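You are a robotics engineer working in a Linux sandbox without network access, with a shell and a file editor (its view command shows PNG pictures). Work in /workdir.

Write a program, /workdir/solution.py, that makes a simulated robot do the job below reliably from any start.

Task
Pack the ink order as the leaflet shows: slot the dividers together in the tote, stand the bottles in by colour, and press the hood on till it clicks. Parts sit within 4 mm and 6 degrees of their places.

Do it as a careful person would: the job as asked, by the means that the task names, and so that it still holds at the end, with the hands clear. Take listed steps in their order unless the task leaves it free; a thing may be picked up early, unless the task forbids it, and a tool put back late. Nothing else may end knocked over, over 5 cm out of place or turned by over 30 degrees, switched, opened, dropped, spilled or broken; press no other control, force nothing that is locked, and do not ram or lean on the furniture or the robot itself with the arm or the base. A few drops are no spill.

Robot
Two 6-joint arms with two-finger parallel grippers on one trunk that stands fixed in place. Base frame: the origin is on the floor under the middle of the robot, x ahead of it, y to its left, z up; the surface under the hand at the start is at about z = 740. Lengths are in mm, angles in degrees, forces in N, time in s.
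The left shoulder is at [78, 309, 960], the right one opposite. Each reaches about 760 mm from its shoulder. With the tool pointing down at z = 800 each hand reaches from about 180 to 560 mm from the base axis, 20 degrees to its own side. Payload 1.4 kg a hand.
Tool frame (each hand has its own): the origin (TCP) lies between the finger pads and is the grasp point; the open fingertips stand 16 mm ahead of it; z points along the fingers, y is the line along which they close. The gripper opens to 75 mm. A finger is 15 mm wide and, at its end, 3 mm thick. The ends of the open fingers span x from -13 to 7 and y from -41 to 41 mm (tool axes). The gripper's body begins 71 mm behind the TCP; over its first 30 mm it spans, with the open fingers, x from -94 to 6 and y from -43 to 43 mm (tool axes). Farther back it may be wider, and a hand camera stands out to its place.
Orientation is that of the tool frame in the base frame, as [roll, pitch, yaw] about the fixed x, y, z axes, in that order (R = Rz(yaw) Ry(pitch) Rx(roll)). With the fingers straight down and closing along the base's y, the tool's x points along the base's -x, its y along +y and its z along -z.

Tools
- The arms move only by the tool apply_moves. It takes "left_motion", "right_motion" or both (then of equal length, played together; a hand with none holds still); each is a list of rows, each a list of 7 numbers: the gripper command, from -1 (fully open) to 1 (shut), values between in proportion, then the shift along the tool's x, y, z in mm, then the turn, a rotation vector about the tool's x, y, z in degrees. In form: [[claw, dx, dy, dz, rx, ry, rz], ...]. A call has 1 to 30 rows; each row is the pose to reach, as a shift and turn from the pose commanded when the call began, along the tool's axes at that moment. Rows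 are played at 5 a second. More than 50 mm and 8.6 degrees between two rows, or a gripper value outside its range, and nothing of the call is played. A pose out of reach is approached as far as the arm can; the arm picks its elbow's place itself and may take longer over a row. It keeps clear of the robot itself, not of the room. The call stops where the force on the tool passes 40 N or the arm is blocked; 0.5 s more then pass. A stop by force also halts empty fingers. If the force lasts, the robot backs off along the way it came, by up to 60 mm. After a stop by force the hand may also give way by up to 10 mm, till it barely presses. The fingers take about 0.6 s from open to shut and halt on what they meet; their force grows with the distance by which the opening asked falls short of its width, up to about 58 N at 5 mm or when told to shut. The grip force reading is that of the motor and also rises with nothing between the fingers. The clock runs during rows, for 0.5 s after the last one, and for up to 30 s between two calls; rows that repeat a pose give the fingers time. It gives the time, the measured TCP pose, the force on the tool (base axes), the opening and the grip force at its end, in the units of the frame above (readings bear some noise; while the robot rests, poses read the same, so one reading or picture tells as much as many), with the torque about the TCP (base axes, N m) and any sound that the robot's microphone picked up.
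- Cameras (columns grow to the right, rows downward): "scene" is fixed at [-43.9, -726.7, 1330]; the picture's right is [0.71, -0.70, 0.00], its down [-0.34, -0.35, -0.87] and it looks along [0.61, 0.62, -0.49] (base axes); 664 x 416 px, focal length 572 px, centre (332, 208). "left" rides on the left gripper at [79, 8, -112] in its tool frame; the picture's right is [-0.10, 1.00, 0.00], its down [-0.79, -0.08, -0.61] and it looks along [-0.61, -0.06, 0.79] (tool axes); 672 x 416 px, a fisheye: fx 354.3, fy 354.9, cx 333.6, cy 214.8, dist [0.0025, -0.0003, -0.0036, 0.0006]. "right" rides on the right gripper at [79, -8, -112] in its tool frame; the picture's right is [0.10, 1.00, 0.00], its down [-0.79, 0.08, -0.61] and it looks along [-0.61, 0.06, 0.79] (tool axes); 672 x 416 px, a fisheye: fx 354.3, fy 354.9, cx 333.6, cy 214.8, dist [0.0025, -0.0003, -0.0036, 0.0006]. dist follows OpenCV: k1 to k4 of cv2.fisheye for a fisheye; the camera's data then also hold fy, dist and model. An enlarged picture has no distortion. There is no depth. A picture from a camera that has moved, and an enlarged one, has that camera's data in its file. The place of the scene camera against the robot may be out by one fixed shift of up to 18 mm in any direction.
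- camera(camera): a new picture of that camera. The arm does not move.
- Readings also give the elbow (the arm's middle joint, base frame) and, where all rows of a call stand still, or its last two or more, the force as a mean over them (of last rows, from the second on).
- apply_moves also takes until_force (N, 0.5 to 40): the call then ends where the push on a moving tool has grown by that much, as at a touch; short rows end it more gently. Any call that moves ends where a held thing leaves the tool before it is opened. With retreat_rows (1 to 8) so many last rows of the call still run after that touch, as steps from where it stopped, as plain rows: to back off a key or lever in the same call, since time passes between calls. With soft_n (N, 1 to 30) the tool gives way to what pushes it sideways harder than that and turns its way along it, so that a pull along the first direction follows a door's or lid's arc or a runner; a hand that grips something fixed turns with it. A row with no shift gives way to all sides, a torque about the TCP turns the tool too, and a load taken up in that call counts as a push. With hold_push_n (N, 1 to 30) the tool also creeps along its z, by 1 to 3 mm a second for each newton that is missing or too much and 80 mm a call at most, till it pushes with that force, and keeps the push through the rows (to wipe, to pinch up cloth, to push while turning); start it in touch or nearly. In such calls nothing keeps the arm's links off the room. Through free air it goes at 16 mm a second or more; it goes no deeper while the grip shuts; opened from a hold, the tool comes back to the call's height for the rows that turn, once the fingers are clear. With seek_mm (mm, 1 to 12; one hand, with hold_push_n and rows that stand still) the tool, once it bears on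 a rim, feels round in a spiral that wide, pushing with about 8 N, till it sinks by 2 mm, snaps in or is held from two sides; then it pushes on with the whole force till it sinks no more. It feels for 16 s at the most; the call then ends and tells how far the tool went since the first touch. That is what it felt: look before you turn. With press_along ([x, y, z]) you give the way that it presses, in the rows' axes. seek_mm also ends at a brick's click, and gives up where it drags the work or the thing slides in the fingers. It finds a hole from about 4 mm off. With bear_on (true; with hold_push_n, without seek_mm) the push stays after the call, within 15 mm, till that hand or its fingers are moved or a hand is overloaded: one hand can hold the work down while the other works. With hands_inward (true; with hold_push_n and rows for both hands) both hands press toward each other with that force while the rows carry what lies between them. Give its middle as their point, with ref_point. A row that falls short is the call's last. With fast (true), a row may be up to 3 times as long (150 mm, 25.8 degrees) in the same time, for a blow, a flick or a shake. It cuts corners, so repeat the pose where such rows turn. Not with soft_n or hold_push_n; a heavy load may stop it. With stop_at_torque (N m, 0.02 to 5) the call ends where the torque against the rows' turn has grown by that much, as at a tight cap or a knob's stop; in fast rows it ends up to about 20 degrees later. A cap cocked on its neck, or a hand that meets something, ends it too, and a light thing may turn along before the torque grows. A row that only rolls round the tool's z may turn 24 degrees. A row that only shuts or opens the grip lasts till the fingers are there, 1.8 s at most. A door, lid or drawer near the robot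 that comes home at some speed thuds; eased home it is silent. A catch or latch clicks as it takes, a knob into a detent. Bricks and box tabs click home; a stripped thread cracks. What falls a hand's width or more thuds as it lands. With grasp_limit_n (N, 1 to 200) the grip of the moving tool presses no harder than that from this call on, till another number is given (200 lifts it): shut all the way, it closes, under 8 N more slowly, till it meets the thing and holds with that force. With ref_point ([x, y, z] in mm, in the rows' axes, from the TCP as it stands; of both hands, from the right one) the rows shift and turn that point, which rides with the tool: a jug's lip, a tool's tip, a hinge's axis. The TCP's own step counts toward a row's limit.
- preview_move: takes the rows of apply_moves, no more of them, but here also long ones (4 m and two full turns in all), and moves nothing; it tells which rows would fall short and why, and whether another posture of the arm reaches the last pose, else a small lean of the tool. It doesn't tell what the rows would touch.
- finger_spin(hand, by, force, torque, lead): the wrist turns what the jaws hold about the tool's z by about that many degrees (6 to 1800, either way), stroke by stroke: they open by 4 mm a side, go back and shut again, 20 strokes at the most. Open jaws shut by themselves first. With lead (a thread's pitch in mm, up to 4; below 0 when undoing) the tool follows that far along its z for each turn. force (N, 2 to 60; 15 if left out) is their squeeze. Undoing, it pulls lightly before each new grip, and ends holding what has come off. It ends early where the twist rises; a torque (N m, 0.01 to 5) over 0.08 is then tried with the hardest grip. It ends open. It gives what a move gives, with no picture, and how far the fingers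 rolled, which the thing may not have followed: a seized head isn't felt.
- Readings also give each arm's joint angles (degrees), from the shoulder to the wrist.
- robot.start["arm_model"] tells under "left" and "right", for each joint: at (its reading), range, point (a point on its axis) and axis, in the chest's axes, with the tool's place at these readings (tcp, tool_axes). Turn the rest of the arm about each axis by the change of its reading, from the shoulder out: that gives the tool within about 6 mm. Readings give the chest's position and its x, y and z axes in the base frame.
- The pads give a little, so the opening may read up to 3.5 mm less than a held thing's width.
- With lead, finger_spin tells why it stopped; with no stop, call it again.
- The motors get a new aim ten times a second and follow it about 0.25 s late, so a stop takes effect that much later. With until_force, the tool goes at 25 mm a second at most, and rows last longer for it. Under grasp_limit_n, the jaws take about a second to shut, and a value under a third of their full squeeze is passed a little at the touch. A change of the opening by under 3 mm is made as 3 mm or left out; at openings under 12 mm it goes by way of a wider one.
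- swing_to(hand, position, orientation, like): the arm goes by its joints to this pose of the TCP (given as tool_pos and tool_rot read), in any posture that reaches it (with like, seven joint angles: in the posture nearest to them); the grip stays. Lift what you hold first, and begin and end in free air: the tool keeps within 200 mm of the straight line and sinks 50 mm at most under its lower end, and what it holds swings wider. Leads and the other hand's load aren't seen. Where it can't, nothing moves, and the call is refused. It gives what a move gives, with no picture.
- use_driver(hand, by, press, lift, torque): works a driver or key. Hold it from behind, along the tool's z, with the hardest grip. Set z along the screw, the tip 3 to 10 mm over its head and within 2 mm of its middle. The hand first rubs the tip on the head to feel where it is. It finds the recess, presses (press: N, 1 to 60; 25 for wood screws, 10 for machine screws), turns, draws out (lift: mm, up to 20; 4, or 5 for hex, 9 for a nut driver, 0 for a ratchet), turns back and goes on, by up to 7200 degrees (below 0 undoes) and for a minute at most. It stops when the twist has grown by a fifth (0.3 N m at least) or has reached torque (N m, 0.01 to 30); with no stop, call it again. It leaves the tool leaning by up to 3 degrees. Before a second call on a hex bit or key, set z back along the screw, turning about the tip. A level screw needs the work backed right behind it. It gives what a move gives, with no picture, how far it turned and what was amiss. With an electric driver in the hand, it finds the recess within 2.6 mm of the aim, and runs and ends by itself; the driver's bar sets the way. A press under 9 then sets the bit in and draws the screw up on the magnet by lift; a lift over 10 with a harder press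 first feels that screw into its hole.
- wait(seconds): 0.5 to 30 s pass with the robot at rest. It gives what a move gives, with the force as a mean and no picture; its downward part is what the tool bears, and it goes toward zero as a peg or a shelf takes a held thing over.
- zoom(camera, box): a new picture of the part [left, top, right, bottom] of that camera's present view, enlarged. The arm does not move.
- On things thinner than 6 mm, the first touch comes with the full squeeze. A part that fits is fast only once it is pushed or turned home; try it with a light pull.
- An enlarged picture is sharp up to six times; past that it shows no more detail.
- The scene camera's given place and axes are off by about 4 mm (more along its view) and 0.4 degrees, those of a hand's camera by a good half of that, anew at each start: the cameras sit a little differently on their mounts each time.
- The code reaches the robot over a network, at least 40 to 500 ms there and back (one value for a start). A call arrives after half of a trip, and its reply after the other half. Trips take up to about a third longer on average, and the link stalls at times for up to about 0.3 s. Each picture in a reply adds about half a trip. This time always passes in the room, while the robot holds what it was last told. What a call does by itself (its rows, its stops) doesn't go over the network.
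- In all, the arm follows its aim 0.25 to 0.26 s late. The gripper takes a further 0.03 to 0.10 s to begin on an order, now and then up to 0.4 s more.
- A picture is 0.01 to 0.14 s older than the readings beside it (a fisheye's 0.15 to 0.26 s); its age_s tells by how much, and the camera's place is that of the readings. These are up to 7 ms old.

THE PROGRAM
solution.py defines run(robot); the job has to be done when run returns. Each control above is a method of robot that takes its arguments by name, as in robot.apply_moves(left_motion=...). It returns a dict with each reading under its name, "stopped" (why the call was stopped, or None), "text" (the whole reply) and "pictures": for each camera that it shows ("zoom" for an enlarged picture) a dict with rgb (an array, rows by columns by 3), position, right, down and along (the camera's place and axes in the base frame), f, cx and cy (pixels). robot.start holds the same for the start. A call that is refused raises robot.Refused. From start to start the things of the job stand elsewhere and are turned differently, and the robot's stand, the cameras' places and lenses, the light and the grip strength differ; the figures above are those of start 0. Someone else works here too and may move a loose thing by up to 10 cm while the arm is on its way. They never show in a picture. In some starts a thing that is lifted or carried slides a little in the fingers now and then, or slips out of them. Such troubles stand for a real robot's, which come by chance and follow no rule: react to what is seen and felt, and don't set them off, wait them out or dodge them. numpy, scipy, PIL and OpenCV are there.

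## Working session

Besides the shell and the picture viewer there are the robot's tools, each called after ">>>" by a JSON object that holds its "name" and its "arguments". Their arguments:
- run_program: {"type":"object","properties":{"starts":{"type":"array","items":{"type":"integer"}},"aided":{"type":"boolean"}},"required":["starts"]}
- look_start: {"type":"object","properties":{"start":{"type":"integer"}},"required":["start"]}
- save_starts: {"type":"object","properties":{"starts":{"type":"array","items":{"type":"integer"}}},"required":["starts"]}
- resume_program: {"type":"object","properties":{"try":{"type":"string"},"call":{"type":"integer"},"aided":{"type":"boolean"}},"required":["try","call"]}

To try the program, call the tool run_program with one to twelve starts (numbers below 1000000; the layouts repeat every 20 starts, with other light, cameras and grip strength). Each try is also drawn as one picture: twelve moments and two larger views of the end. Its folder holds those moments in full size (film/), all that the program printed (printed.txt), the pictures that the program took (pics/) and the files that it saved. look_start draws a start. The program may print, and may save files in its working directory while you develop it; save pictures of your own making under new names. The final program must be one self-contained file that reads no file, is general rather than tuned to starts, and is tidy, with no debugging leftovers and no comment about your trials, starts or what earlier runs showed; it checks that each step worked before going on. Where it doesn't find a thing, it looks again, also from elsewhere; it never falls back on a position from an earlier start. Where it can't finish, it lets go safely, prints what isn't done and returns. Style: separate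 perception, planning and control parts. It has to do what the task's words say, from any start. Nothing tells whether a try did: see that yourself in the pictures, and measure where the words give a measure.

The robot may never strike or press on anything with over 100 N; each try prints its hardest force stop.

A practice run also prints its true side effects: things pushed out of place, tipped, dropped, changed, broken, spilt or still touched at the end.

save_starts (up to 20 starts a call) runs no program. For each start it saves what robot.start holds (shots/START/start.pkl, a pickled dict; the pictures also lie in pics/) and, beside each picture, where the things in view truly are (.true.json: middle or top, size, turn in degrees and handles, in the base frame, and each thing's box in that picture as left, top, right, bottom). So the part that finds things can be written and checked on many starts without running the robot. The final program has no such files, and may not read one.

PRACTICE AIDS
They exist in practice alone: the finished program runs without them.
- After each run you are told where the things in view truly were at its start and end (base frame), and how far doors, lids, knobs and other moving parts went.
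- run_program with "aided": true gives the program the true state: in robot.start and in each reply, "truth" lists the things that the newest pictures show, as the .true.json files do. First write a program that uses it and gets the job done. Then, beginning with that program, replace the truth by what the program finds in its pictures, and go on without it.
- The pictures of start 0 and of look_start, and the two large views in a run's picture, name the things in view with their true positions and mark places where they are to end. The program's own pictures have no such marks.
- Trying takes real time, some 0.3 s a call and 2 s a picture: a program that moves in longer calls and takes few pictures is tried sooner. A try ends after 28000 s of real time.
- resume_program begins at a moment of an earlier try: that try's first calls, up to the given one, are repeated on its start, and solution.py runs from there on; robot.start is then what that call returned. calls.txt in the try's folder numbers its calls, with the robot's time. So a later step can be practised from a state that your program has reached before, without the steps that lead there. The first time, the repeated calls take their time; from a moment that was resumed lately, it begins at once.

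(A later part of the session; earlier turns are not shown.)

```bash
cd /workdir && ./mk.sh && md5sum solution.py && cp -r src src_038 && cat src/70_job.py
```

```text
2347 solution.py
00ea57c21a47f46e90d050b834d3a485  solution.py


# =============================================================================
# Control: the job, step by step.
# =============================================================================

# Places for the left hand, as position, heading and lean; the right one takes their mirror images.
# These are relative to the tote's foot:
TOTE_VIEWS = [([-65, 115, 240], -20, 20), ([-120, 60, 250], -15, 25), ([-70, 190, 250], -45, 30)]
RACK_VIEWS = [([-55, 260, 240], 0, 20), ([-110, 330, 250], -10, 20), ([-100, 200, 250], 20, 25)]
WATCH = {LONG: ([-160, 130, 200], -35, 45), SHORT: ([-70, 225, 235], -60, 50)}
HOOD_WATCH = [([-160, 130, 250], -35, 45), ([-70, 225, 250], -60, 50)]
# and these are in the base frame:
PARKED = ([370, 340, 990], 0, 10)
ASIDE = ([330, 480, 1000], 20, 10)
HOOD_VIEWS = [([480, 450, 980], 15, 20), ([380, 430, 1000], 10, 12), ([440, 300, 1000], 0, 18),
              ([400, 520, 1000], 30, 15)]
BOTTLE_VIEWS = [([410, 340, 1000], 0, 14), ([520, 340, 985], 0, 22), ([440, 450, 1000], -25, 20),
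                ([440, 200, 1000], 15, 20), ([310, 320, 1000], 0, 5), ([400, 450, 1000], 30, 15),
                ([340, 120, 1000], -25, 10)]
HOVER = 6.0             # the height over a gate from which a thing is aimed
CLEAR = TABLE + 125     # the height over which nothing stands
ATTEMPTS = 20


class Job:
    def __init__(self, robot):
        calibration = Calibration({side: Linkage(robot.start, side) for side in ("left", "right")})
        self.hands = self.left, self.right = [Hand(robot, side, calibration) for side in ("left", "right")]
        self.left.partner, self.right.partner = self.right, self.left
        self.scene = Scene(calibration, {"left": self.left, "right": self.right})
        self.tote = self.scene.tote
        self.setbacks = 0           # how often the present step has failed
        self.plan = None            # the transfer that it last took in hand

    # ---- moving about ----

    def travel(self, hand, tool, pivot=(0, 0, 0)):
        hand.reset_aim()
        joints, _ = within_reach(hand, tool, apply(tool, pivot))
        if joints is None:
            raise Failure(f"the {hand.side} hand cannot reach there")
        if np.abs(joints - hand.joints).max() > 2 and hand.follow(free_path(self.scene, hand, joints)):
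            raise Failure(f"the {hand.side} hand met something on its way")

    def stand(self, hand, place, origin=(0, 0, 0)):
        (x, y, z), heading, lean = place
        side = 1 if hand is self.left else -1
        self.travel(hand, pose(np.add(origin, [x, side * y, z]), tool_rotation(side * heading, lean)))

    def stand_by_tote(self, hand, place):
        self.stand(hand, place, self.tote.frame[:3, 3])

    def rise(self, hand, height, pivot=(0, 0, 0)):
        if hand.follow(straight_path(hand, shifted(hand.frame, height * UP), pivot=pivot)):
            raise Failure(f"the {hand.side} hand was held back")

    def get_clear(self, hand):
        """Lift a hand, with what it holds, over everything."""
        points = apply(hand.frame, np.vstack(hand_probes(hand.opening)))
        if hand.load:
            points = np.vstack([points, apply(hand.load.frame, hand.load.hull.corners)])
        if points[:, 2].min() < CLEAR:
            self.rise(hand, CLEAR + 10 - points[:, 2].min())

    def steer(self, hand, locate, goal, tolerances, rounds):
        """Creep until the tool is at goal(), which locate() brings up to date.  Tells whether it is."""
        for attempt in range(rounds + 1):
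            locate()

            def miss(joints):
                return offset(goal(), hand.tool_at(joints)) / tolerances

            if np.abs(miss(hand.joints)).max() <= 1:
                return True
            if attempt == rounds or not hand.creep(miss):
                return False

    # ---- gripping ----

    def poise(self, plan, distance):
        plan.thing.move_to(plan.source, plan.thing.holder)
        plan.hand.claw = 1 - 2 * plan.opening / FULL_OPENING
        self.travel(plan.hand, plan.poised(distance))

    def grasp(self, plan):
        hand, thing = plan.hand, plan.thing
        hand.set_opening(0)
        if not max(thing.width - 3.5, 1) < hand.opening < thing.width + 1.5:
            hand.set_opening(plan.opening)
            self.scene.misses.append(plan.poised(0))
            if thing.colour in BOTTLES:
                self.scene.forget(thing)
            raise Failure(f"the fingers did not close on the {thing.name}")
        thing.move_to(thing.frame, hand)
        hand.load, hand.gripped, self.plan = thing, thing.place, plan
        hand.trail.unsettle(0.15)

    def release(self, hand, opening, holder):
        hand.load.move_to(hand.load.frame, holder)
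        hand.load = None
        hand.set_opening(opening)
        hand.trail.unsettle(0.15)

    def set_down(self, hand, goal):
        """Set the load down on the table."""
        load = hand.load
        tool = goal @ inverse(load.place)
        self.travel(hand, shifted(tool, 30 * UP), load.place[:3, 3])
        self.see_held(hand)
        tool = goal @ inverse(load.place)
        hand.follow(straight_path(hand, shifted(tool, 20 * UP), shifted(tool, -5 * UP), step=3.0), touching=True)
        self.release(hand, load.width + 14, None)
        load.move_to(shifted(load.frame, (goal[2, 3] - load.frame[2, 3]) * UP))
        self.get_clear(hand)

    def let_go(self):
        """Set down what the hands hold."""
        for hand in self.hands:
            if hand.load:
                self.stand(hand.partner, PARKED)
                self.set_down(hand, plan_set_down(self.scene, hand))

    # ---- putting things in their places ----

    def height_over(self, thing, gate):
        return apply(thing.frame, gate.key)[2] - apply(self.tote.frame @ gate.goal, gate.key)[2]

    def enter(self, hand, locate, gate):
        """Lower the load through a gate.  Tells whether it went in.

        Only the shoulder moves on the way in, so the place where the load will cross the
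        gate's level is known beforehand; the other joints set that place while it hovers.
        """
        load, patience, pushes = hand.load, 0, 0
        for _ in range(24):
            rider, target = load.place @ pose(gate.key), self.tote.frame @ gate.goal @ pose(gate.key)
            level, height = target[2, 3], self.height_over(load, gate)

            def miss(joints):
                errors = offset(target, hand.tool_at(hand.lowered(joints, rider, level)) @ rider)
                errors[2] = (hand.tool_at(joints) @ rider)[2, 3] - level - HOVER
                return errors / gate.tolerances

            def lower(to):
                hand.step(hand.lowered(hand.joints, rider, level + to) - hand.joints, touching=height < 2 or to < 0)

            aligned = np.abs(np.delete(miss(hand.joints), 2)).max() <= 1 + 0.1 * patience
            if height < gate.passed + gate.slack * (pushes >= 2) and (pushes or aligned or height < -2):
                return True
            if height < 2 and (pushes >= 2 or not pushes and not aligned):
                lower(HOVER + 2)
                patience, pushes = 0 if pushes else patience + 1, 0
            elif (height < 2 or aligned and height < 3 * HOVER or patience >= 6
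                  or not hand.creep(miss, touching=gate.passed > 0)):
                lower(gate.aim)
                pushes += 1
            else:
                patience, pushes = patience + 1, 0
            locate()
        return False

    def feel_through(self, hand, locate, gate):
        """Lead the load along a gate's way; the soft wrist lets it slide along what it meets."""
        tools = [self.tote.frame @ frame @ inverse(hand.load.place) for frame in gate.way]
        hand.follow(straight_path(hand, *tools, step=2.5), touching=True)
        locate()
        return self.height_over(hand.load, gate) < gate.passed

    def hover(self, hand, gate, height):
        """Carry the load to some height over a gate."""
        self.travel(hand, shifted(self.tote.frame @ gate.goal, height * UP) @ inverse(hand.load.place),
                    apply(hand.load.place, gate.key))

    def insert(self, hand, locate, *routes):
        """Pass the load through the gates of a route; where one is missed, begin anew by the next route."""
        routes = (5 * routes)[:5]
        for gates, following in zip(routes, routes[1:]):
            locate()
            if all((self.feel_through if gate.way else self.enter)(hand, locate, gate) for gate in gates):
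                return
            starts = [shifted(self.tote.frame @ route[0].goal, 2 * HOVER * UP) for route in (gates, following)]
            hand.follow(straight_path(hand, *(np.array(starts) @ inverse(hand.load.place))), touching=True)
        raise Failure(f"the {hand.load.name} did not go in")

    def sink(self, hand, goal, level_at, end_at):
        """Take the load down in line with a pose, from one height over it to another."""
        frame = self.tote.frame @ goal
        level_at = min(level_at, hand.load.frame[2, 3] - frame[2, 3])
        tools = [shifted(frame, height * UP) @ inverse(hand.load.place) for height in (level_at, end_at)]
        hand.follow(straight_path(hand, *tools, step=4.0), touching=True)

    def seated(self, frame, seat):
        errors = offset(self.tote.frame @ seat, frame)
        return np.abs(errors[:2]).max() < 4 and errors[2] < 2 and np.abs(errors[3:5]).max() < 3.5

    def bear_down(self, posts, most):
        """Press with the fingertips of (hand, pose) pairs, by turns and up to a force each.  Tells of a click."""
        for hand, tool in posts:
            hand.follow(straight_path(hand, shifted(tool, -4 * UP), step=3.0), touching=True)
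            hand.heard = ""
        clicked = False
        for force, (hand, tool) in itertools.product(np.arange(6, most + 1, 4), posts):
            sunk = (apply(hand.frame, FINGERTIP) - apply(tool, FINGERTIP)) * UP
            stopped = hand.push(hand.joints_for(shifted(tool, sunk))[0], force)
            clicked = "snap" in hand.heard or "click" in hand.heard
            if clicked or stopped:
                break
        for hand, _ in posts:
            hand.push(hand.joints, 0)
        for hand, _ in posts:
            self.rise(hand, 45)
        return clicked

    # ---- finding things ----

    def look_for(self, name, hand, find, places, origin=(0, 0, 0)):
        for place in places:
            self.stand(hand, place, origin)
            if find(hand, hand.look()):
                return
        raise Failure(f"the {name} was not found")

    def survey(self):
        """Find the tote with each hand's camera, and then the other things."""
        def find_tote(hand, view):
            self.scene.fix_on_fingers(hand, view)
            return self.scene.fix_on_tote(hand, view, 0.48)

        self.look_for("tote", self.right, find_tote, TOTE_VIEWS, self.tote.frame[:3, 3])
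        self.survey_bottles(self.right)
        self.stand_by_tote(self.right, WATCH[LONG])
        self.scene.fix_on_tote(self.right, self.right.look())
        self.look_for("tote", self.left, find_tote, TOTE_VIEWS, self.tote.frame[:3, 3])
        self.look_for("rack", self.left, self.scene.find_rack, RACK_VIEWS, self.tote.frame[:3, 3])
        self.look_for("hood", self.left, self.scene.find_hood, HOOD_VIEWS)

    def survey_bottles(self, hand):
        """Look over a hand's side of the table until as many bottles of each colour are known as there are cells."""
        for place in BOTTLE_VIEWS:
            self.stand(hand, place)
            view = hand.look()
            self.scene.fix_on_tote(hand, view)
            self.scene.find_bottles(hand, view, toppled=self.setbacks > 0)
            if self.scene.all_found():
                return

    def inspect_cells(self):
        """Look into the tote, from several sides if a bottle is missing."""
        self.stand(self.left, PARKED)
        for place in TOTE_VIEWS:
            self.stand_by_tote(self.right, place)
            view = self.right.look()
            if self.scene.fix_on_tote(self.right, view):
                self.scene.find_packed(self.right, view)
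                if not self.scene.missing_colours():
                    return

    def watch(self, watcher, thing, guesses=None):
        """Measure a thing against the tote, both in one picture."""
        points = np.vstack([apply(t.frame, t.body.corners) for t in (self.tote, thing)])
        for own in ([3, 3, 3, 1.5, 1.5, 1.5], [8, 8, 8, 5, 5, 3]):
            view = watcher.look(points)
            if self.scene.fix_on_tote(watcher, view, loose=thing) and self.scene.measure(
                    watcher, view, thing, own, 0.25, guesses, 0 if guesses else 4):
                return thing.frame
        raise Failure(f"the {thing.name} could not be seen at the tote")

    def see_held(self, hand):
        """Measure the tote, and a held bottle, in the hand's own picture."""
        view = hand.look()
        self.scene.fix_on_tote(hand, view)
        if hand.load.colour in BOTTLES:
            self.scene.measure_held(hand, view)

    # ---- dividers ----

    def take_divider(self, plan):
        hand, scene = plan.hand, self.scene

        def locate():
            if not scene.measure(hand, hand.look(), plan.thing.holder or plan.thing, [2, 2, 1, 0.3, 0.3, 1], 0.3):
                raise Failure(f"the {plan.thing.name} is not where it was")

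        self.poise(plan, 55)
        self.steer(hand, locate, partial(plan.poised, 34), [4, 2, 4, 2, 2, 2], 3)
        self.steer(hand, locate, partial(plan.poised, 0), [2.5, 1.5, 2.5, 1.2, 1.5, 1.2], 3)
        self.grasp(plan)
        self.rise(hand, 35)

    def set_divider(self, plan, seat, length):
        hand, watcher, divider = plan.hand, plan.hand.partner, plan.thing
        _, _, height, roll, _, _ = offset(self.tote.frame @ seat, plan.goal)
        gates, locate = divider_gates(seat, length, roll), partial(self.watch, watcher, divider)
        self.hover(hand, gates[0], 3 * HOVER)
        self.see_held(hand)
        self.stand_by_tote(watcher, WATCH[length])
        self.insert(hand, locate, gates)
        goal = shifted(seat, height * UP)
        for overshoot in (3, 7, 12) if height < 40 else ():
            self.sink(hand, goal, TOTE_RIM - TOTE_FLOOR - 20 - height, -overshoot)
            if self.seated(locate(), goal):
                break
        if abs(roll) > 5:
            self.right_up(hand, seat)
        else:
            self.release(hand, DIVIDER_OPENING, self.tote)
        self.rise(hand, max(45 - height, 30))

    def right_up(self, hand, seat):
        """Let a leaning divider go, and push it upright with the finger that it leans on."""
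        across = (self.tote.frame @ seat)[:3, 1]
        gap = across @ ((self.tote.frame @ seat)[:3, 3] - hand.frame[:3, 3])
        self.release(hand, 12, self.tote)
        beyond = shifted(hand.frame, (gap + 4.5 * np.sign(gap)) * across)
        hand.follow(straight_path(hand, beyond, step=2.0), touching=True)

    def settle(self, divider, watcher, seat, length):
        """See that a divider stands on the tote's floor; push it down if it does not."""
        for _ in range(4):
            self.stand_by_tote(watcher, WATCH[length])
            guesses = [shifted(self.tote.frame @ seat, height * UP) for height in range(0, 50, 9)]
            if self.seated(self.watch(watcher, divider, guesses + [divider.frame]), seat):
                divider.place = seat
                return
            raised = np.sign(divider.frame[2, 0]) * (abs(divider.frame[2, 0]) > 0.03)
            along = 68 * raised or (20 if length == LONG else 0)
            hand, tool = plan_press(self.scene, self.hands, apply(divider.frame, [along, 0, DIVIDER_HEIGHT]))
            self.stand(hand.partner, PARKED)
            hand.claw = 1.0
            self.travel(hand, shifted(tool, 25 * UP))
            self.steer(hand, lambda: self.scene.fix_on_tote(hand, hand.look()), lambda: shifted(tool, 6 * UP),
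                       [1.5, 1.5, 3, 3, 3, 3], 4)
            self.bear_down([(hand, tool)], 10)
            self.stand(watcher.partner, PARKED)
        raise Failure(f"the {divider.name} does not stand on the tote's floor")

    def trace_divider(self, divider, seat, length):
        """A divider that has slipped is in its guides in the tote, or back in the rack."""
        self.stand(self.left, PARKED)
        self.stand_by_tote(self.right, WATCH[length])
        view = self.right.look()
        self.scene.fix_on_tote(self.right, view)
        guesses = [shifted(self.tote.frame @ seat, height * UP) for height in range(0, 50, 9)]
        if self.scene.measure(self.right, view, divider, [3, 3, 4, 3, 3, 2], 0.45, guesses, 0):
            divider.move_to(divider.frame, self.tote)
            self.scene.add(divider)
        else:
            divider.move_to(self.plan.source, self.scene.rack)

    def fetch_divider(self, seat, length):
        scene = self.scene
        if self.setbacks:
            self.stand(self.right, PARKED)
            self.look_for("rack", self.left, scene.find_rack, RACK_VIEWS, self.tote.frame[:3, 3])
        waiting = [d for d in scene.dividers if d.holder is scene.rack and d.body is DIVIDERS[length]]
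        plan = plan_divider(scene, waiting, seat, length)
        if plan.hand is None:
            raise Failure("no way was found to put a divider in")
        if plan.hand is self.right:
            self.stand(self.left, ASIDE)
        else:
            self.stand_by_tote(self.right, WATCH[length])
        self.take_divider(plan)

    def pack_divider(self, seat, length):
        if self.plan and self.plan.thing.holder is None:
            self.trace_divider(self.plan.thing, seat, length)
        if not self.plan or self.plan.thing.holder is self.scene.rack:
            self.fetch_divider(seat, length)
        plan = self.plan
        if (self.tote.frame @ seat)[:3, 0] @ plan.goal[:3, 0] < 0:
            seat = seat @ upright([0, 0, 0], 180)
        if plan.hand.load:
            self.set_divider(plan, seat, length)
        self.settle(plan.thing, plan.hand.partner, seat, length)

    # ---- bottles ----

    def take_bottle(self, plan):
        hand, bottle, scene = plan.hand, plan.thing, self.scene
        bottle.width = 2 * (BOTTLE_RADIUS if plan.opening == WIDE_OPENING else CAP_RADIUS)

        def locate(strict=True):
            view = hand.look()
            if bottle.holder is self.tote:
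                scene.fix_on_tote(hand, view)
            elif scene.measure(hand, view, bottle, [1, 4, 4, 3, 0.3, 0.1] if is_lying(bottle.frame)
                               else [3, 3, 1, 0.3, 0.3, 0.1], 0.35):
                plan.keep_turn(plan.grip[:3, 3])
            elif strict:
                scene.forget(bottle)
                raise Failure(f"the {bottle.name} is not where it was")

        self.stand(hand.partner, PARKED)
        if is_lying(bottle.frame):      # take aim from over the standing ones, and go straight down between them
            self.poise(plan, 120)
            self.steer(hand, partial(locate, strict=False), partial(plan.poised, 115), [9, 9, 12, 4, 4, 4], 2)
            hand.follow(straight_path(hand, plan.poised(100), plan.poised(45)))
        else:
            self.poise(plan, 45)
        self.steer(hand, locate, partial(plan.poised, 40), [9, 9, 12, 4, 4, 4], 2)
        hand.follow(straight_path(hand, plan.poised(28), plan.poised(0)))
        self.steer(hand, partial(locate, strict=False), partial(plan.poised, 0), [3, 2.5, 2.5, 2, 2.5, 4], 3)
        self.grasp(plan)

    def move_bottle(self, plan):
        hand, goal = plan.hand, inverse(self.tote.frame) @ plan.goal
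        self.take_bottle(plan)
        self.rise(hand, BOTTLE_HEIGHT + 15, hand.load.place[:3, 3])
        if np.all(np.abs(goal[:2, 3]) < TOTE_INSIDE):
            gate = mouth_gate(upright(nearest_cell(goal), yaw_of(goal)))
            self.hover(hand, gate, 42)
            self.insert(hand, partial(self.see_held, hand), [gate])
            self.set_bottle(hand)
        else:
            self.set_down(hand, plan.goal)

    def set_bottle(self, hand):
        """Stand a held bottle in the middle of the cell that it is in, and measure where it has come to stand."""
        bottle = hand.load
        place = inverse(self.tote.frame) @ bottle.frame
        seat = upright(nearest_cell(place), yaw_of(place))
        self.sink(hand, seat, 55, HOVER + 2)
        self.insert(hand, partial(self.see_held, hand), [floor_gate(seat)])
        self.release(hand, BOTTLE_OPENING - 4, self.tote)
        bottle.place = seat
        self.rise(hand, 45)
        view = hand.look()
        if self.scene.fix_on_tote(hand, view, loose=bottle):
            self.scene.measure_packed(hand, view, bottle)

    def centre_bottles(self):
        """Set anew the bottles that stand off the middle of their cells."""
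        for bottle in self.scene.bottles():
            while self.scene.is_off_centre(bottle):
                bottle.corrections += 1
                plan = plan_centring(self.scene, bottle)
                if plan.hand:
                    self.take_bottle(plan)
                    self.rise(plan.hand, 2 * HOVER)
                    self.set_bottle(plan.hand)

    def next_bottle_move(self, colour):
        """A bottle that is wrong in the tote comes first, then one that stands, then one that lies."""
        scene = self.scene
        waiting = sorted((bottle for bottle in scene.bottles([colour]) if not scene.is_packed(bottle)),
                         key=lambda bottle: -bottle.sightings)
        standing = [bottle for bottle in waiting if not is_lying(bottle.frame)]
        standing = [bottle for bottle in standing if bottle.holder is self.tote][:1] or standing
        cells = [cell for cell in CELLS[colour] if scene.bottle_in(cell) in (None, *standing)]
        plans = itertools.chain([plan_bottle(scene, standing, cells)],
                                (plan_raising(scene, bottle) for bottle in waiting if is_lying(bottle.frame)),
                                (plan_clearing(scene, bottle) for bottle in waiting))
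        plan = next((plan for plan in plans if plan.hand), None)
        if plan is None:
            raise Failure(f"no way was found to put a {COLOUR_NAMES[colour]} bottle in" if waiting
                          else f"a {COLOUR_NAMES[colour]} bottle was not found")
        return plan

    def pack_bottles(self, colour):
        def complete():
            return sum(map(self.scene.is_packed, self.scene.bottles([colour]))) == len(CELLS[colour])

        self.let_go()
        self.stand(self.left, PARKED)
        self.survey_bottles(self.right)
        if self.setbacks:
            self.inspect_cells()
        if self.setbacks and colour in self.scene.missing_colours():
            self.stand(self.right, PARKED)
            self.survey_bottles(self.left)
        for _ in range(14):
            if complete():
                self.inspect_cells()
                self.centre_bottles()
                if complete():
                    return
            self.move_bottle(self.next_bottle_move(colour))
            self.centre_bottles()
        raise Failure(f"the {COLOUR_NAMES[colour]} bottles are not all in their cells")

    # ---- hood ----

    def take_hood(self, plan):
        hand, hood = plan.hand, plan.thing

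        def locate():
            if not self.scene.measure(hand, hand.look(), hood, [3, 3, 1, 0.3, 0.3, 1], 0.25, body=HANDLE):
                raise Failure("the hood is not where it was")
            plan.keep_turn(np.subtract(HANDLE_CENTRE, [HANDLE_SIZE[0], 0, 0]))

        self.poise(plan, 60)
        self.steer(hand, locate, partial(plan.poised, 52), [8, 5, 8, 3, 3, 3], 2)
        hand.follow(straight_path(hand, plan.poised(30), plan.poised(2)))
        self.steer(hand, lambda: None, partial(plan.poised, 0), [2, 3, 3, 2, 2, 2], 3)
        self.grasp(plan)
        self.rise(hand, max(CLEAR - 15 - hood.frame[2, 3], 40))

    def fetch_hood(self):
        self.stand(self.right, PARKED)
        if self.scene.hood.holder is None:
            self.look_for("hood", self.left, self.scene.find_hood, HOOD_VIEWS)
        plan = plan_hood(self.scene)
        if plan.hand is None:
            raise Failure("no way was found to put the hood on")
        self.stand(plan.hand.partner, PARKED)
        self.take_hood(plan)

    def set_hood(self, plan):
        hand, watcher, hood = plan.hand, plan.hand.partner, plan.thing
        routes = plan_hood_routes(self.scene, hand, inverse(self.tote.frame) @ plan.goal)
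        self.hover(hand, routes[0][0], 65)
        for place in HOOD_WATCH:
            self.stand_by_tote(watcher, place)
            self.watch(watcher, hood)
        self.hover(hand, routes[0][0], 3 * HOVER)
        self.insert(hand, partial(self.watch, watcher, hood), *routes)
        self.release(hand, HOOD_OPENING, self.tote)
        self.rise(hand, 45)

    def hood_sits(self):
        """Whether the hood rests level on the tote's flange, by the mean of two views."""
        hood, errors = self.scene.hood, []
        self.stand(self.left, PARKED)
        for place in HOOD_WATCH[::-1]:
            self.stand_by_tote(self.right, place)
            errors.append(offset(self.tote.frame, self.watch(self.right, hood))[:3] - HOOD_SEAT[:3, 3])
        return np.abs(np.mean(errors, 0)).max() < 4 and angle_between(hood.frame[:3, 2], UP) < 3.5

    def press_hood(self):
        """Both hands press on the hood's top, with more in reserve after each setback."""
        self.stand(self.right, PARKED)
        posts = plan_hood_press(self.scene, 32 + 4 * self.setbacks)
        for hand, tool in posts:
            hand.claw = 1.0
            self.travel(hand, shifted(tool, 30 * UP))
        if not self.bear_down(posts, 22):
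            raise Failure("the hood did not click")

    def close_tote(self):
        hood = self.scene.hood
        if hood.holder is None or hood.holder is self.tote and not self.hood_sits():
            self.fetch_hood()
        if hood.holder in self.hands:
            self.set_hood(self.plan)
            if not self.hood_sits():
                raise Failure("the hood does not sit on the tote")
        self.press_hood()

    # ---- the whole ----

    def steps(self):
        return [("finding the things", self.survey),
                *[(f"divider {number}", partial(self.pack_divider, *seat))
                  for number, seat in enumerate(DIVIDER_SEATS, 1)],
                *[(f"the {name} bottles", partial(self.pack_bottles, colour)) for colour, name in COLOUR_NAMES.items()],
                ("the hood", self.close_tote)]

    def persist(self, name, step):
        """Do a step; where it fails, lift the hands clear and take it up again.  Tells whether it was done."""
        self.plan = None
        for self.setbacks in range(ATTEMPTS):
            try:
                for hand in self.hands if self.setbacks else ():
                    self.get_clear(hand)
                step()
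                return True
            except (Failure, np.linalg.LinAlgError) as failure:
                print(f"Setback with {name}: {failure}.")
                if isinstance(failure, Slipped):
                    self.scene.forget(failure.thing)
        return False

    def withdraw(self):
        for hand in self.hands:
            self.get_clear(hand)
        self.let_go()
        for hand in self.hands:
            self.stand(hand, PARKED)


def run(robot):
    job = Job(robot)
    steps = job.steps()
    while steps and job.persist(*steps[0]):
        steps.pop(0)
    job.persist("withdrawing", job.withdraw)
    print("Not done: " + ", ".join(name for name, _ in steps) + "." if steps else "The order is packed.")
```

```bash
cd /workdir && cat src/60_control.py src/20_models.py
```

```text
# =============================================================================
# Control: one hand, on joints that are soft, stick and have play.
# =============================================================================

JOINT_SCATTER = np.array([0.12, 0.3, 0.5, 0.2, 0.12, 0.15])     # of the places where the joints stop
STIFFNESS = np.radians([80, 80, 80, 12, 12, 12]) * 1000         # in N mm a degree
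MOST_BEND = 16.0        # of the three parallel joints together; with much more the arm counts as blocked
SWIVEL_PLAY = 0.3
SHOULDER = np.eye(6)[1]
WIDE_VIEW = [70, 0, 600, 60]


class Slipped(Failure):
    def __init__(self, thing):
        super().__init__(f"the {thing.name} slipped out of the fingers")
        self.thing = thing


class Trail:
    """Learns how far each joint stops from its aim: a sag, and a dead band against its motion."""

    def __init__(self):
        self.state = np.c_[np.zeros(6), [0.25, 0.85, 0.45, 0.5, 0.42, 0.45]]
        self.doubt = np.array([np.diag([0.1, 0.1]) ** 2] * 6)

    def lead(self, directions):
        return self.state[:, 0] + directions * self.state[:, 1]

    def unsettle(self, by):
        self.doubt[:, 0, 0] += np.square(by)

    def learn(self, lag, directions):
        self.unsettle(0.04)
        for joint in np.flatnonzero(directions):
            slope, doubt = np.array([1, directions[joint]]), self.doubt[joint]
            gain = doubt @ slope / (slope @ doubt @ slope + JOINT_SCATTER[joint] ** 2)
            self.state[joint] += gain * np.clip(lag[joint] - slope @ self.state[joint], -1, 1)
            doubt -= np.outer(gain, slope @ doubt)


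class Hand:
    def __init__(self, robot, side, calibration):
        self.robot, self.side, self.calibration = robot, side, calibration
        self.linkage = calibration.linkages[side]
        self._take(robot.start)
        self.aim, self.aim_known = self.read, True
        self.mount = self.stated_mount = inverse(self.read) @ View(robot.start["pictures"][side]).camera
        self.trail = Trail()
        self.play = 0.0                 # where the first joint stands in its play
        self.stuck = np.zeros(6)        # the ways that joints failed to go at the last step
        self.claw, self.load, self.partner = -1.0, None, None
        self.gripped = None             # the load's pose in the hand as the fingers closed
        self.heard = ""

    @property
    def frame(self):
        return self.tool_at(self.joints)

    @property
    def camera(self):
        return self.frame @ self.mount

    def tool_at(self, joints):
        return self.calibration.tool(self.side, joints)

    def joints_for(self, tools):
        return self.calibration.joints(self.side, tools)

    def _take(self, reply):
        angles = Rotation.from_euler("xyz", reply[f"{self.side}_tool_rot"], degrees=True)
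        self.read = pose(reply[f"{self.side}_tool_pos"], angles.as_matrix())
        self.joints = self.linkage.solve(self.read)[0]
        self.opening = float(reply[f"{self.side}_grip_width"])
        self.force = np.array(reply[f"{self.side}_wrist_force"], float)
        self.reply = reply

    def _call(self, control, **arguments):
        try:
            reply = control(**arguments)
        except self.robot.Refused as refusal:
            raise Failure(f"the robot refused a call: {refusal}") from refusal
        self.heard += "".join(line for line in reply["text"].splitlines() if line.startswith("heard"))
        return reply

    def look(self, points=None):
        """A picture of the whole view below the fingers, or an enlarged one of some points."""
        box = WIDE_VIEW if points is None else self._box(points)
        return View(self._call(self.robot.zoom, camera=self.side, box=box)["pictures"]["zoom"])

    def _box(self, points):
        lens = View(self.robot.start["pictures"][self.side])
        seen = apply(inverse(self.camera), points)
        flat = seen[:, :2] / np.maximum(seen[:, 2:], 1)
        middle, half = (flat.min(0) + flat.max(0)) / 2, np.ptp(flat, axis=0).max() / 2 + 0.03
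        left, right = lens.project([[middle[0] + s * half, middle[1], 1] for s in (-1, 1)])
        row = (left[1] + right[1]) / 2
        if half > 0.9 or row < 10 or left[0] < 0 or right[0] > lens.size[0]:
            return WIDE_VIEW
        return [int(left[0]), int(row) - 10, int(right[0]), int(row) + 10]

    def _play(self, aims):
        """Send the joints' aims, a row each.  Tells why the call stopped, if it did."""
        poses = [self.linkage.forward(aim)[0] for aim in aims]
        before, rows = self.joints, []
        for target in poses:
            start = rows[-1] if rows else self.aim
            change = offset(start, target)
            count = int(max(np.linalg.norm(change[:3]) / 45, np.linalg.norm(change[3:]) / 8)) + 1
            rows += [nudge(start, change * (k + 1) / count) for k in range(count)]
        stopped = None
        while rows and not stopped:
            batch, rows = rows[:30], rows[30:]
            motion = [[self.claw, *map(float, offset(self.aim, row))] for row in batch]
            reply = self._call(self.robot.apply_moves, **{f"{self.side}_motion": motion})
            for hand in (self, self.partner):
                hand._take(reply)
            stopped, self.aim = reply["stopped"], batch[-1]
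            for hand in (self, self.partner) if stopped else [self] if "out of reach" in reply["text"] else ():
                hand.aim, hand.aim_known = hand.read, False
        swivel, self.stuck = self.joints[0] - before[0], np.zeros(6)
        self.play = np.clip(self.play + swivel, -SWIVEL_PLAY / 2, SWIVEL_PLAY / 2)
        for hand in (self, self.partner):
            hand.check_load()
        return stopped

    def check_load(self):
        if self.load is not None and self.opening < self.load.width / 3:
            lost, self.load = self.load, None
            lost.move_to(lost.frame)
            raise Slipped(lost)

    def _droop(self, joints):
        """How far the joints give under the load's weight."""
        return self.load.weight * self.give(joints, (0, 0, 0)) if self.load else 0

    def _lead(self, joints, directions):
        return self.trail.lead(directions) - self._droop(joints)

    def _learn(self, directions):
        if self.aim_known:
            self.trail.learn(self.linkage.solve(self.aim)[0] - self.joints + self._droop(self.joints), directions)

    def follow(self, path, touching=False):
        """Go through these joint angles, with each aim led by the joint's dead band."""
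        aims, last, directions = [], self.joints, np.zeros(6)
        for joints in path:
            directions = np.clip(directions + (joints - last) / 0.15, -1, 1)
            aims.append(joints + self._lead(joints, directions))
            last = joints
        stopped = self._play(aims + aims[-1:])
        if not touching:
            self._learn(np.trunc(directions))
        return stopped

    def step(self, change, touching=False):
        """Turn some joints a little, and leave the others stuck where they are."""
        before, directions = self.joints, np.sign(change)
        lead, lag = self._lead(before, directions), self.linkage.solve(self.aim)[0] - before
        farther = directions * np.maximum(directions * lead, directions * lag)
        start = before + np.where(self.stuck * directions > 0, farther, lead)
        start[0] += (directions[0] * SWIVEL_PLAY / 2 - self.play) * abs(directions[0])
        count = int(np.abs(change).max() / 0.8) + 1
        self._play([start + change * min(k, count) / count for k in range(1, count + 2)])
        moved = directions * (self.joints - before)
        self.stuck = directions * (moved < 0.4 * np.abs(change))
        if not touching:
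            self._learn(directions * (moved > 0.2))

    def creep(self, miss, touching=False):
        """Make miss(joints), a vector of errors in units of their tolerances, smaller.

        Every joint that moves adds some error, so only those move that are worth it.
        Tells whether any did.
        """
        now, slopes = miss(self.joints), slopes_of(lambda change: miss(self.joints + change), 6)
        scatter = np.sum(slopes ** 2, 0) * JOINT_SCATTER ** 2
        best = (np.inf, np.zeros(6))
        for chosen in itertools.product((0, 1), repeat=6):
            used = slopes * chosen
            change = -np.linalg.solve(used.T @ used + 0.01 * np.eye(6), used.T @ now)
            cost = np.sum((used @ change + now) ** 2) + scatter @ chosen + 0.01 * change @ change
            if cost < best[0] and self.linkage.room(self.joints + change) > -3:
                best = (cost, change)
        if best[1].any():
            self.step(best[1], touching)
        return best[1].any()

    def give(self, joints, point=FINGERTIP):
        """How far the joints give in a posture for each newton with which a point of the tool bears down."""
        levers = -slopes_of(lambda change: apply(self.tool_at(joints + change), point), 6)[2]
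        return np.degrees(levers) / STIFFNESS

    def strength(self, joints):
        """The most force with which the fingertips can bear down."""
        return MOST_BEND / abs(self.give(joints)[1:4].sum())

    def push(self, joints, force):
        """Bear down with the fingertips in a posture, by aiming each joint beyond it as far as that takes."""
        bend = min(force, self.strength(joints)) * self.give(joints)
        start, end = self.linkage.solve(self.aim)[0], joints + bend + self.trail.lead(np.clip(bend, -1, 1))
        count = int(np.abs(end - start).max() / 0.8) + 1
        return self._play([start + (end - start) * min(k, count) / count for k in range(1, count + 4)])

    def lowered(self, joints, rider, height):
        """The joints after the shoulder alone has brought a frame that rides on the tool to a height."""
        here, there = ((self.tool_at(joints + angle * SHOULDER) @ rider)[2, 3] for angle in (0, 1))
        return joints + SHOULDER * (height - here) / (there - here)

    def set_opening(self, opening):
        self.claw = 1 - 2 * opening / FULL_OPENING
        self._play([self.linkage.solve(self.aim)[0]] * 2)

    def reset_aim(self):
        """After a stop the commanded pose is not known; in free air, command one outright."""
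        if not self.aim_known:
            aim, angles = self.read, Rotation.from_matrix(self.read[:3, :3]).as_euler("xyz", degrees=True)
            try:
                self._take(self._call(
                    self.robot.swing_to, hand=self.side, position=aim[:3, 3].tolist(), orientation=angles.tolist(),
                    like=list(map(float, self.reply[f"{self.side}_joint angles"]))))
            except Failure:
                return
            self.aim, self.aim_known = aim, not self.reply["stopped"]


# =============================================================================
# The shapes of the things and of the hand.
# =============================================================================

OTHER, HAND, PLASTIC, WOOD, CARD, LABEL, BLACK, BLUE, RED, YELLOW, PLAIN, GLASS = range(12)

TABLE = 740.0
TOTE_INSIDE, TOTE_OUTSIDE = (74.5, 99.5), (77.55, 102.55)   # half sizes; its y axis is the long one
TOTE_FLOOR, TOTE_RIM, TOTE_FLANGE = 7.6, 61.9, 49.2
PITCH = 50.0                    # from cell to cell
LONG, SHORT, DIVIDER_HEIGHT = 197.0, 147.0, 72.0
DIVIDER_TOP = TOTE_FLOOR + DIVIDER_HEIGHT
RACK_FLOOR, RACK_PITCH, RACK_BARS = 6.0, 38.0, 24.0
BOTTLE_RADIUS, BOTTLE_HEIGHT, CAP_RADIUS = 21.5, 102.0, 13.0
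HOOD_SIZE = (105.5, 80.5, 67.5)     # half length, half width, height
HANDLE_SIZE, HANDLE_CENTRE = (34.8, 8.0, 12.8), (0, 0, 80.8)    # half sizes
CAP_CENTRE = (0, 0, BOTTLE_HEIGHT - 9)
BOTTLE_WEIGHT, HOOD_WEIGHT = 1.15, 2.0
FULL_OPENING = 75.0
# Sections of a finger in the tool frame: z, x from, x to, thickness.
FINGER = np.array([(16, -8.9, 4.9, 2.9), (0, -19.6, 5.6, 4.4), (-30, -55, 5.5, 14.2), (-58, -95, 6, 23)])
FINGERTIP = np.array([1.0, 0.0, 16.0])     # where the shut fingers bear when they press


def tote_body():
    """The tote, over the origin on the table."""
    (a, b), wall = TOTE_INSIDE, TOTE_OUTSIDE[0] - TOTE_INSIDE[0]
    solids = [block((-a - wall, a + wall), (-b - wall, b + wall), (4.5, TOTE_FLOOR), PLASTIC),
              block((-a - wall - 0.2, -a - wall), (-60.1, 60.1), (13.5, 37.5), LABEL)]
    section = [(0, TOTE_FLOOR), (wall, TOTE_FLOOR), (wall, 58.85), (0.8, TOTE_RIM), (0, TOTE_RIM)]
    rib = [(2, TOTE_FLOOR), (5.25, TOTE_FLOOR), (5.25, 61.1), (4.95, 61.1), (2, 55.8)]
    flange = (TOTE_FLANGE - 4.6, TOTE_FLANGE)
    for s in (-1, 1):
        solids += [
            Solid([(s * (a + d), e * (b + d), z) for d, z in section for e in (-1, 1)], PLASTIC),
            Solid([(e * (a + d), s * (b + d), z) for d, z in section for e in (-1, 1)], PLASTIC),
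            block((s * (a + wall), s * (a + 9)), (-b - wall, b + wall), flange, PLASTIC),
            block((-a - 9, a + 9), (s * (b + wall), s * (b + 9)), flange, PLASTIC)]
        for e in (-1, 1):
            solids += [Solid([(e * PITCH / 2 + k * d, s * y, z) for d, z in rib for y in (b, b - 6)],
                             PLASTIC) for k in (-1, 1)]
    return Body(solids)


def nest_body():
    """The wooden nest, in which the tote has about a millimetre of play."""
    solids = [block((-94.35, 94.35), (-119.3, 119.3), (0, 4.5), WOOD)]
    for e, s in itertools.product((-1, 1), repeat=2):
        solids += [block((e * 94.35, e * 78.85), (s * 103.8, s * 69.7), (4.5, 17.2), WOOD),
                   block((e * 94.35, e * 44.75), (s * 119.3, s * 103.8), (4.5, 17.2), WOOD)]
    return Body(solids)


def divider_body(length):
    """A divider along x, standing on the origin: long with slots up, short with slots down."""
    slots = (-PITCH, 0, PITCH) if length == LONG else (-PITCH / 2, PITCH / 2)
    cuts, root, top = [-length / 2, *slots, length / 2], 35.3, DIVIDER_HEIGHT

    def flank(x, side):
        if x not in slots:
            return [(x, root), (x, top)]
        return [(x + 2 * side, root), (x + 2 * side, top - 6.2), (x + 5 * side, top)]

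    faces = [[(x, z) for x in (cuts[0], cuts[-1]) for z in (0, root)]]
    faces += [flank(left, 1) + flank(right, -1) for left, right in zip(cuts, cuts[1:])]
    return Body([Solid([(x, y, z if length == LONG else top - z) for x, z in face for y in (-1.5, 1.5)],
                       CARD) for face in faces])


def rack_body():
    """The empty rack, standing on the origin; its grooves run along x."""
    solids = [block((-61, 61), (-95, 95), (0, RACK_FLOOR), WOOD)]
    solids += [block((-60, 60), (y + 2 * s, y + 12 * s), (RACK_FLOOR, RACK_BARS), WOOD)
               for y in RACK_PITCH * np.arange(-2, 3) for s in (-1, 1)]
    return Body(solids)


def bottle_body(colour):
    """A bottle as it looks: rounded corners and gloss take a little off its upper part."""
    return RoundBody([(21.5, 0.3, 21.5, 24.6, PLAIN), (21.75, 24.6, 21.75, 49.6, LABEL),
                      (21.2, 49.6, 20.8, 68, colour), (20.8, 68, 9.2, 82, colour),
                      (12.6, 82, 11.7, 101.9, colour)])


def hood_body(walls):
    """The hood along x, standing on the origin, or its handle alone."""
    a, b, top = HOOD_SIZE
    return RoundedBlock(HANDLE_CENTRE, HANDLE_SIZE, 3.3, YELLOW,
                        [block((-a, a), (-b, b), (0, top), GLASS)] * walls)


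def hand_body(opening, margin=0.0):
    """Fingers, body and wrist in the tool frame, grown by a margin."""
    half, m = opening / 2, margin
    wide = max(43, half + 24) + m
    sections = (FINGER + [[m, 0, 0, 0], [0] * 4, [0] * 4, [0] * 4]).tolist()
    solids = [block((-95 - m, 7 + m), (-wide, wide), (-92, -56 + m), HAND, False),
              block((-86, -14 + m), (-30 - m, 30 + m), (-200, -92), HAND, False)]
    for s in (-1, 1):
        solids += [Solid([(x, s * y, z) for z, x0, x1, thick in pair
                          for x in (x0 - m, x1 + m) for y in (half - m, half + thick + m)], HAND, False)
                   for pair in zip(sections, sections[1:])]
    return Body(solids)


def fingertips_body():
    """The ends of the fully open fingers, for finding them in the hand's own picture."""
    return Body([Solid([(x, s * y, z) for z, x0, x1, thick in FINGER[:2] for x in (x0, x1)
                        for y in (FULL_OPENING / 2, FULL_OPENING / 2 + thick)], PLAIN) for s in (-1, 1)])


def hand_probes(opening):
    """Points on the fingers, and on the rest of the hand, for telling what it would touch."""
    half, wide = opening / 2, max(43, opening / 2 + 24)
    fingers = [(x, s * y, z) for z in (16, 8, 0, -8, -18, -30, -44) for s in (-1, 1)
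               for x0, x1, thick in [[np.interp(-z, -FINGER[:, 0], FINGER[:, k]) for k in (1, 2, 3)]]
               for x in np.linspace(x0, x1, 3) for y in (half, half + thick)]
    rest = [(x, y, z) for x in (-95, -60, -25, 7) for y in np.linspace(-wide, wide, 5) for z in (-58, -92)]
    rest += list(itertools.product((73, 88, 102), (-20, 0, 20), (-137, -123, -109)))
    rest += [(x, 0, -123) for x in (15, 35, 55)]
    rest += [(-44 + 38 * np.cos(a), 38 * np.sin(a), z) for a in np.arange(6) * np.pi / 3
             for z in (-130, -180, -240)]
    return np.array(fingers), np.array(rest, float)


TOTE, NEST, RACK = tote_body(), nest_body(), rack_body()
DIVIDERS = {length: divider_body(length) for length in (LONG, SHORT)}
BOTTLES = {colour: bottle_body(colour) for colour in (BLACK, BLUE, RED)}
COLOUR_NAMES = {BLACK: "black", BLUE: "blue", RED: "red"}
BOTTLE_TOP = np.array([(r * np.cos(a), r * np.sin(a), z) for a in np.arange(8) * np.pi / 4
                       for r, z in ((10, BOTTLE_HEIGHT), (18, 71))])
BOTTLE_FLANKS = np.array([(0, s * y, z) for s in (-1, 0, 1)
                          for y, z in ((18, 4), (18, 25), (18, 45), (18, 66), (10, 84), (10, 99))])
CELLS = {BLACK: [(0, y * PITCH, TOTE_FLOOR) for y in (-1.5, -0.5, 0.5, 1.5)],
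         BLUE: [(x * PITCH, y * PITCH, TOTE_FLOOR) for x in (-1, 1) for y in (-0.5, 0.5)],
         RED: [(x * PITCH, y * PITCH, TOTE_FLOOR) for x in (-1, 1) for y in (-1.5, 1.5)]}
ALL_CELLS = list(itertools.chain(*CELLS.values()))
DIVIDER_SEATS = ([(upright([x, 0, TOTE_FLOOR], -90), LONG) for x in (PITCH / 2, -PITCH / 2)]
                 + [(upright([0, y, TOTE_FLOOR]), SHORT) for y in (-PITCH, 0, PITCH)])
RACK_LENGTHS = (SHORT, SHORT, SHORT, LONG, LONG)
RACK_PLACES = [pose([0, RACK_PITCH * (i - 2), RACK_FLOOR]) for i in range(5)]
HOOD, HANDLE = hood_body(walls=True), hood_body(walls=False)
HOOD_SEAT = upright([0, 0, TOTE_FLANGE], -90)
BOTTLE_HULL = RoundBody([(23, 0, 23, 74, OTHER), (14.5, 74, 14.5, BOTTLE_HEIGHT, OTHER)], sides=8)
TOTE_HULL = Body(
    [block((-95, 95), (-120, 120), (0, 18), OTHER)]
    + [block((74.5 * s, 83.5 * s), (-108.5, 108.5), (0, TOTE_RIM), OTHER) for s in (-1, 1)]
    + [block((-83.5, 83.5), (93.5 * s, 108.5 * s), (0, TOTE_RIM), OTHER) for s in (-1, 1)])
RACK_HULL = Body([block((-61, 61), (-95, 95), (0, RACK_BARS), OTHER)])
TRUNK_HULL = Body([block((-200, 160), (-405, 405), (0, 852), OTHER), block((-200, 90), (-405, 405), (0, 960), OTHER)])
# The room that the leaflet may take up, in the tote's frame.
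LEAFLET_HULL = Body([Solid([(x, y, z) for x, z in ((125, 0), (215, 270), (400, 0), (400, 270))
                            for y in (-240, 240)], OTHER)])
```

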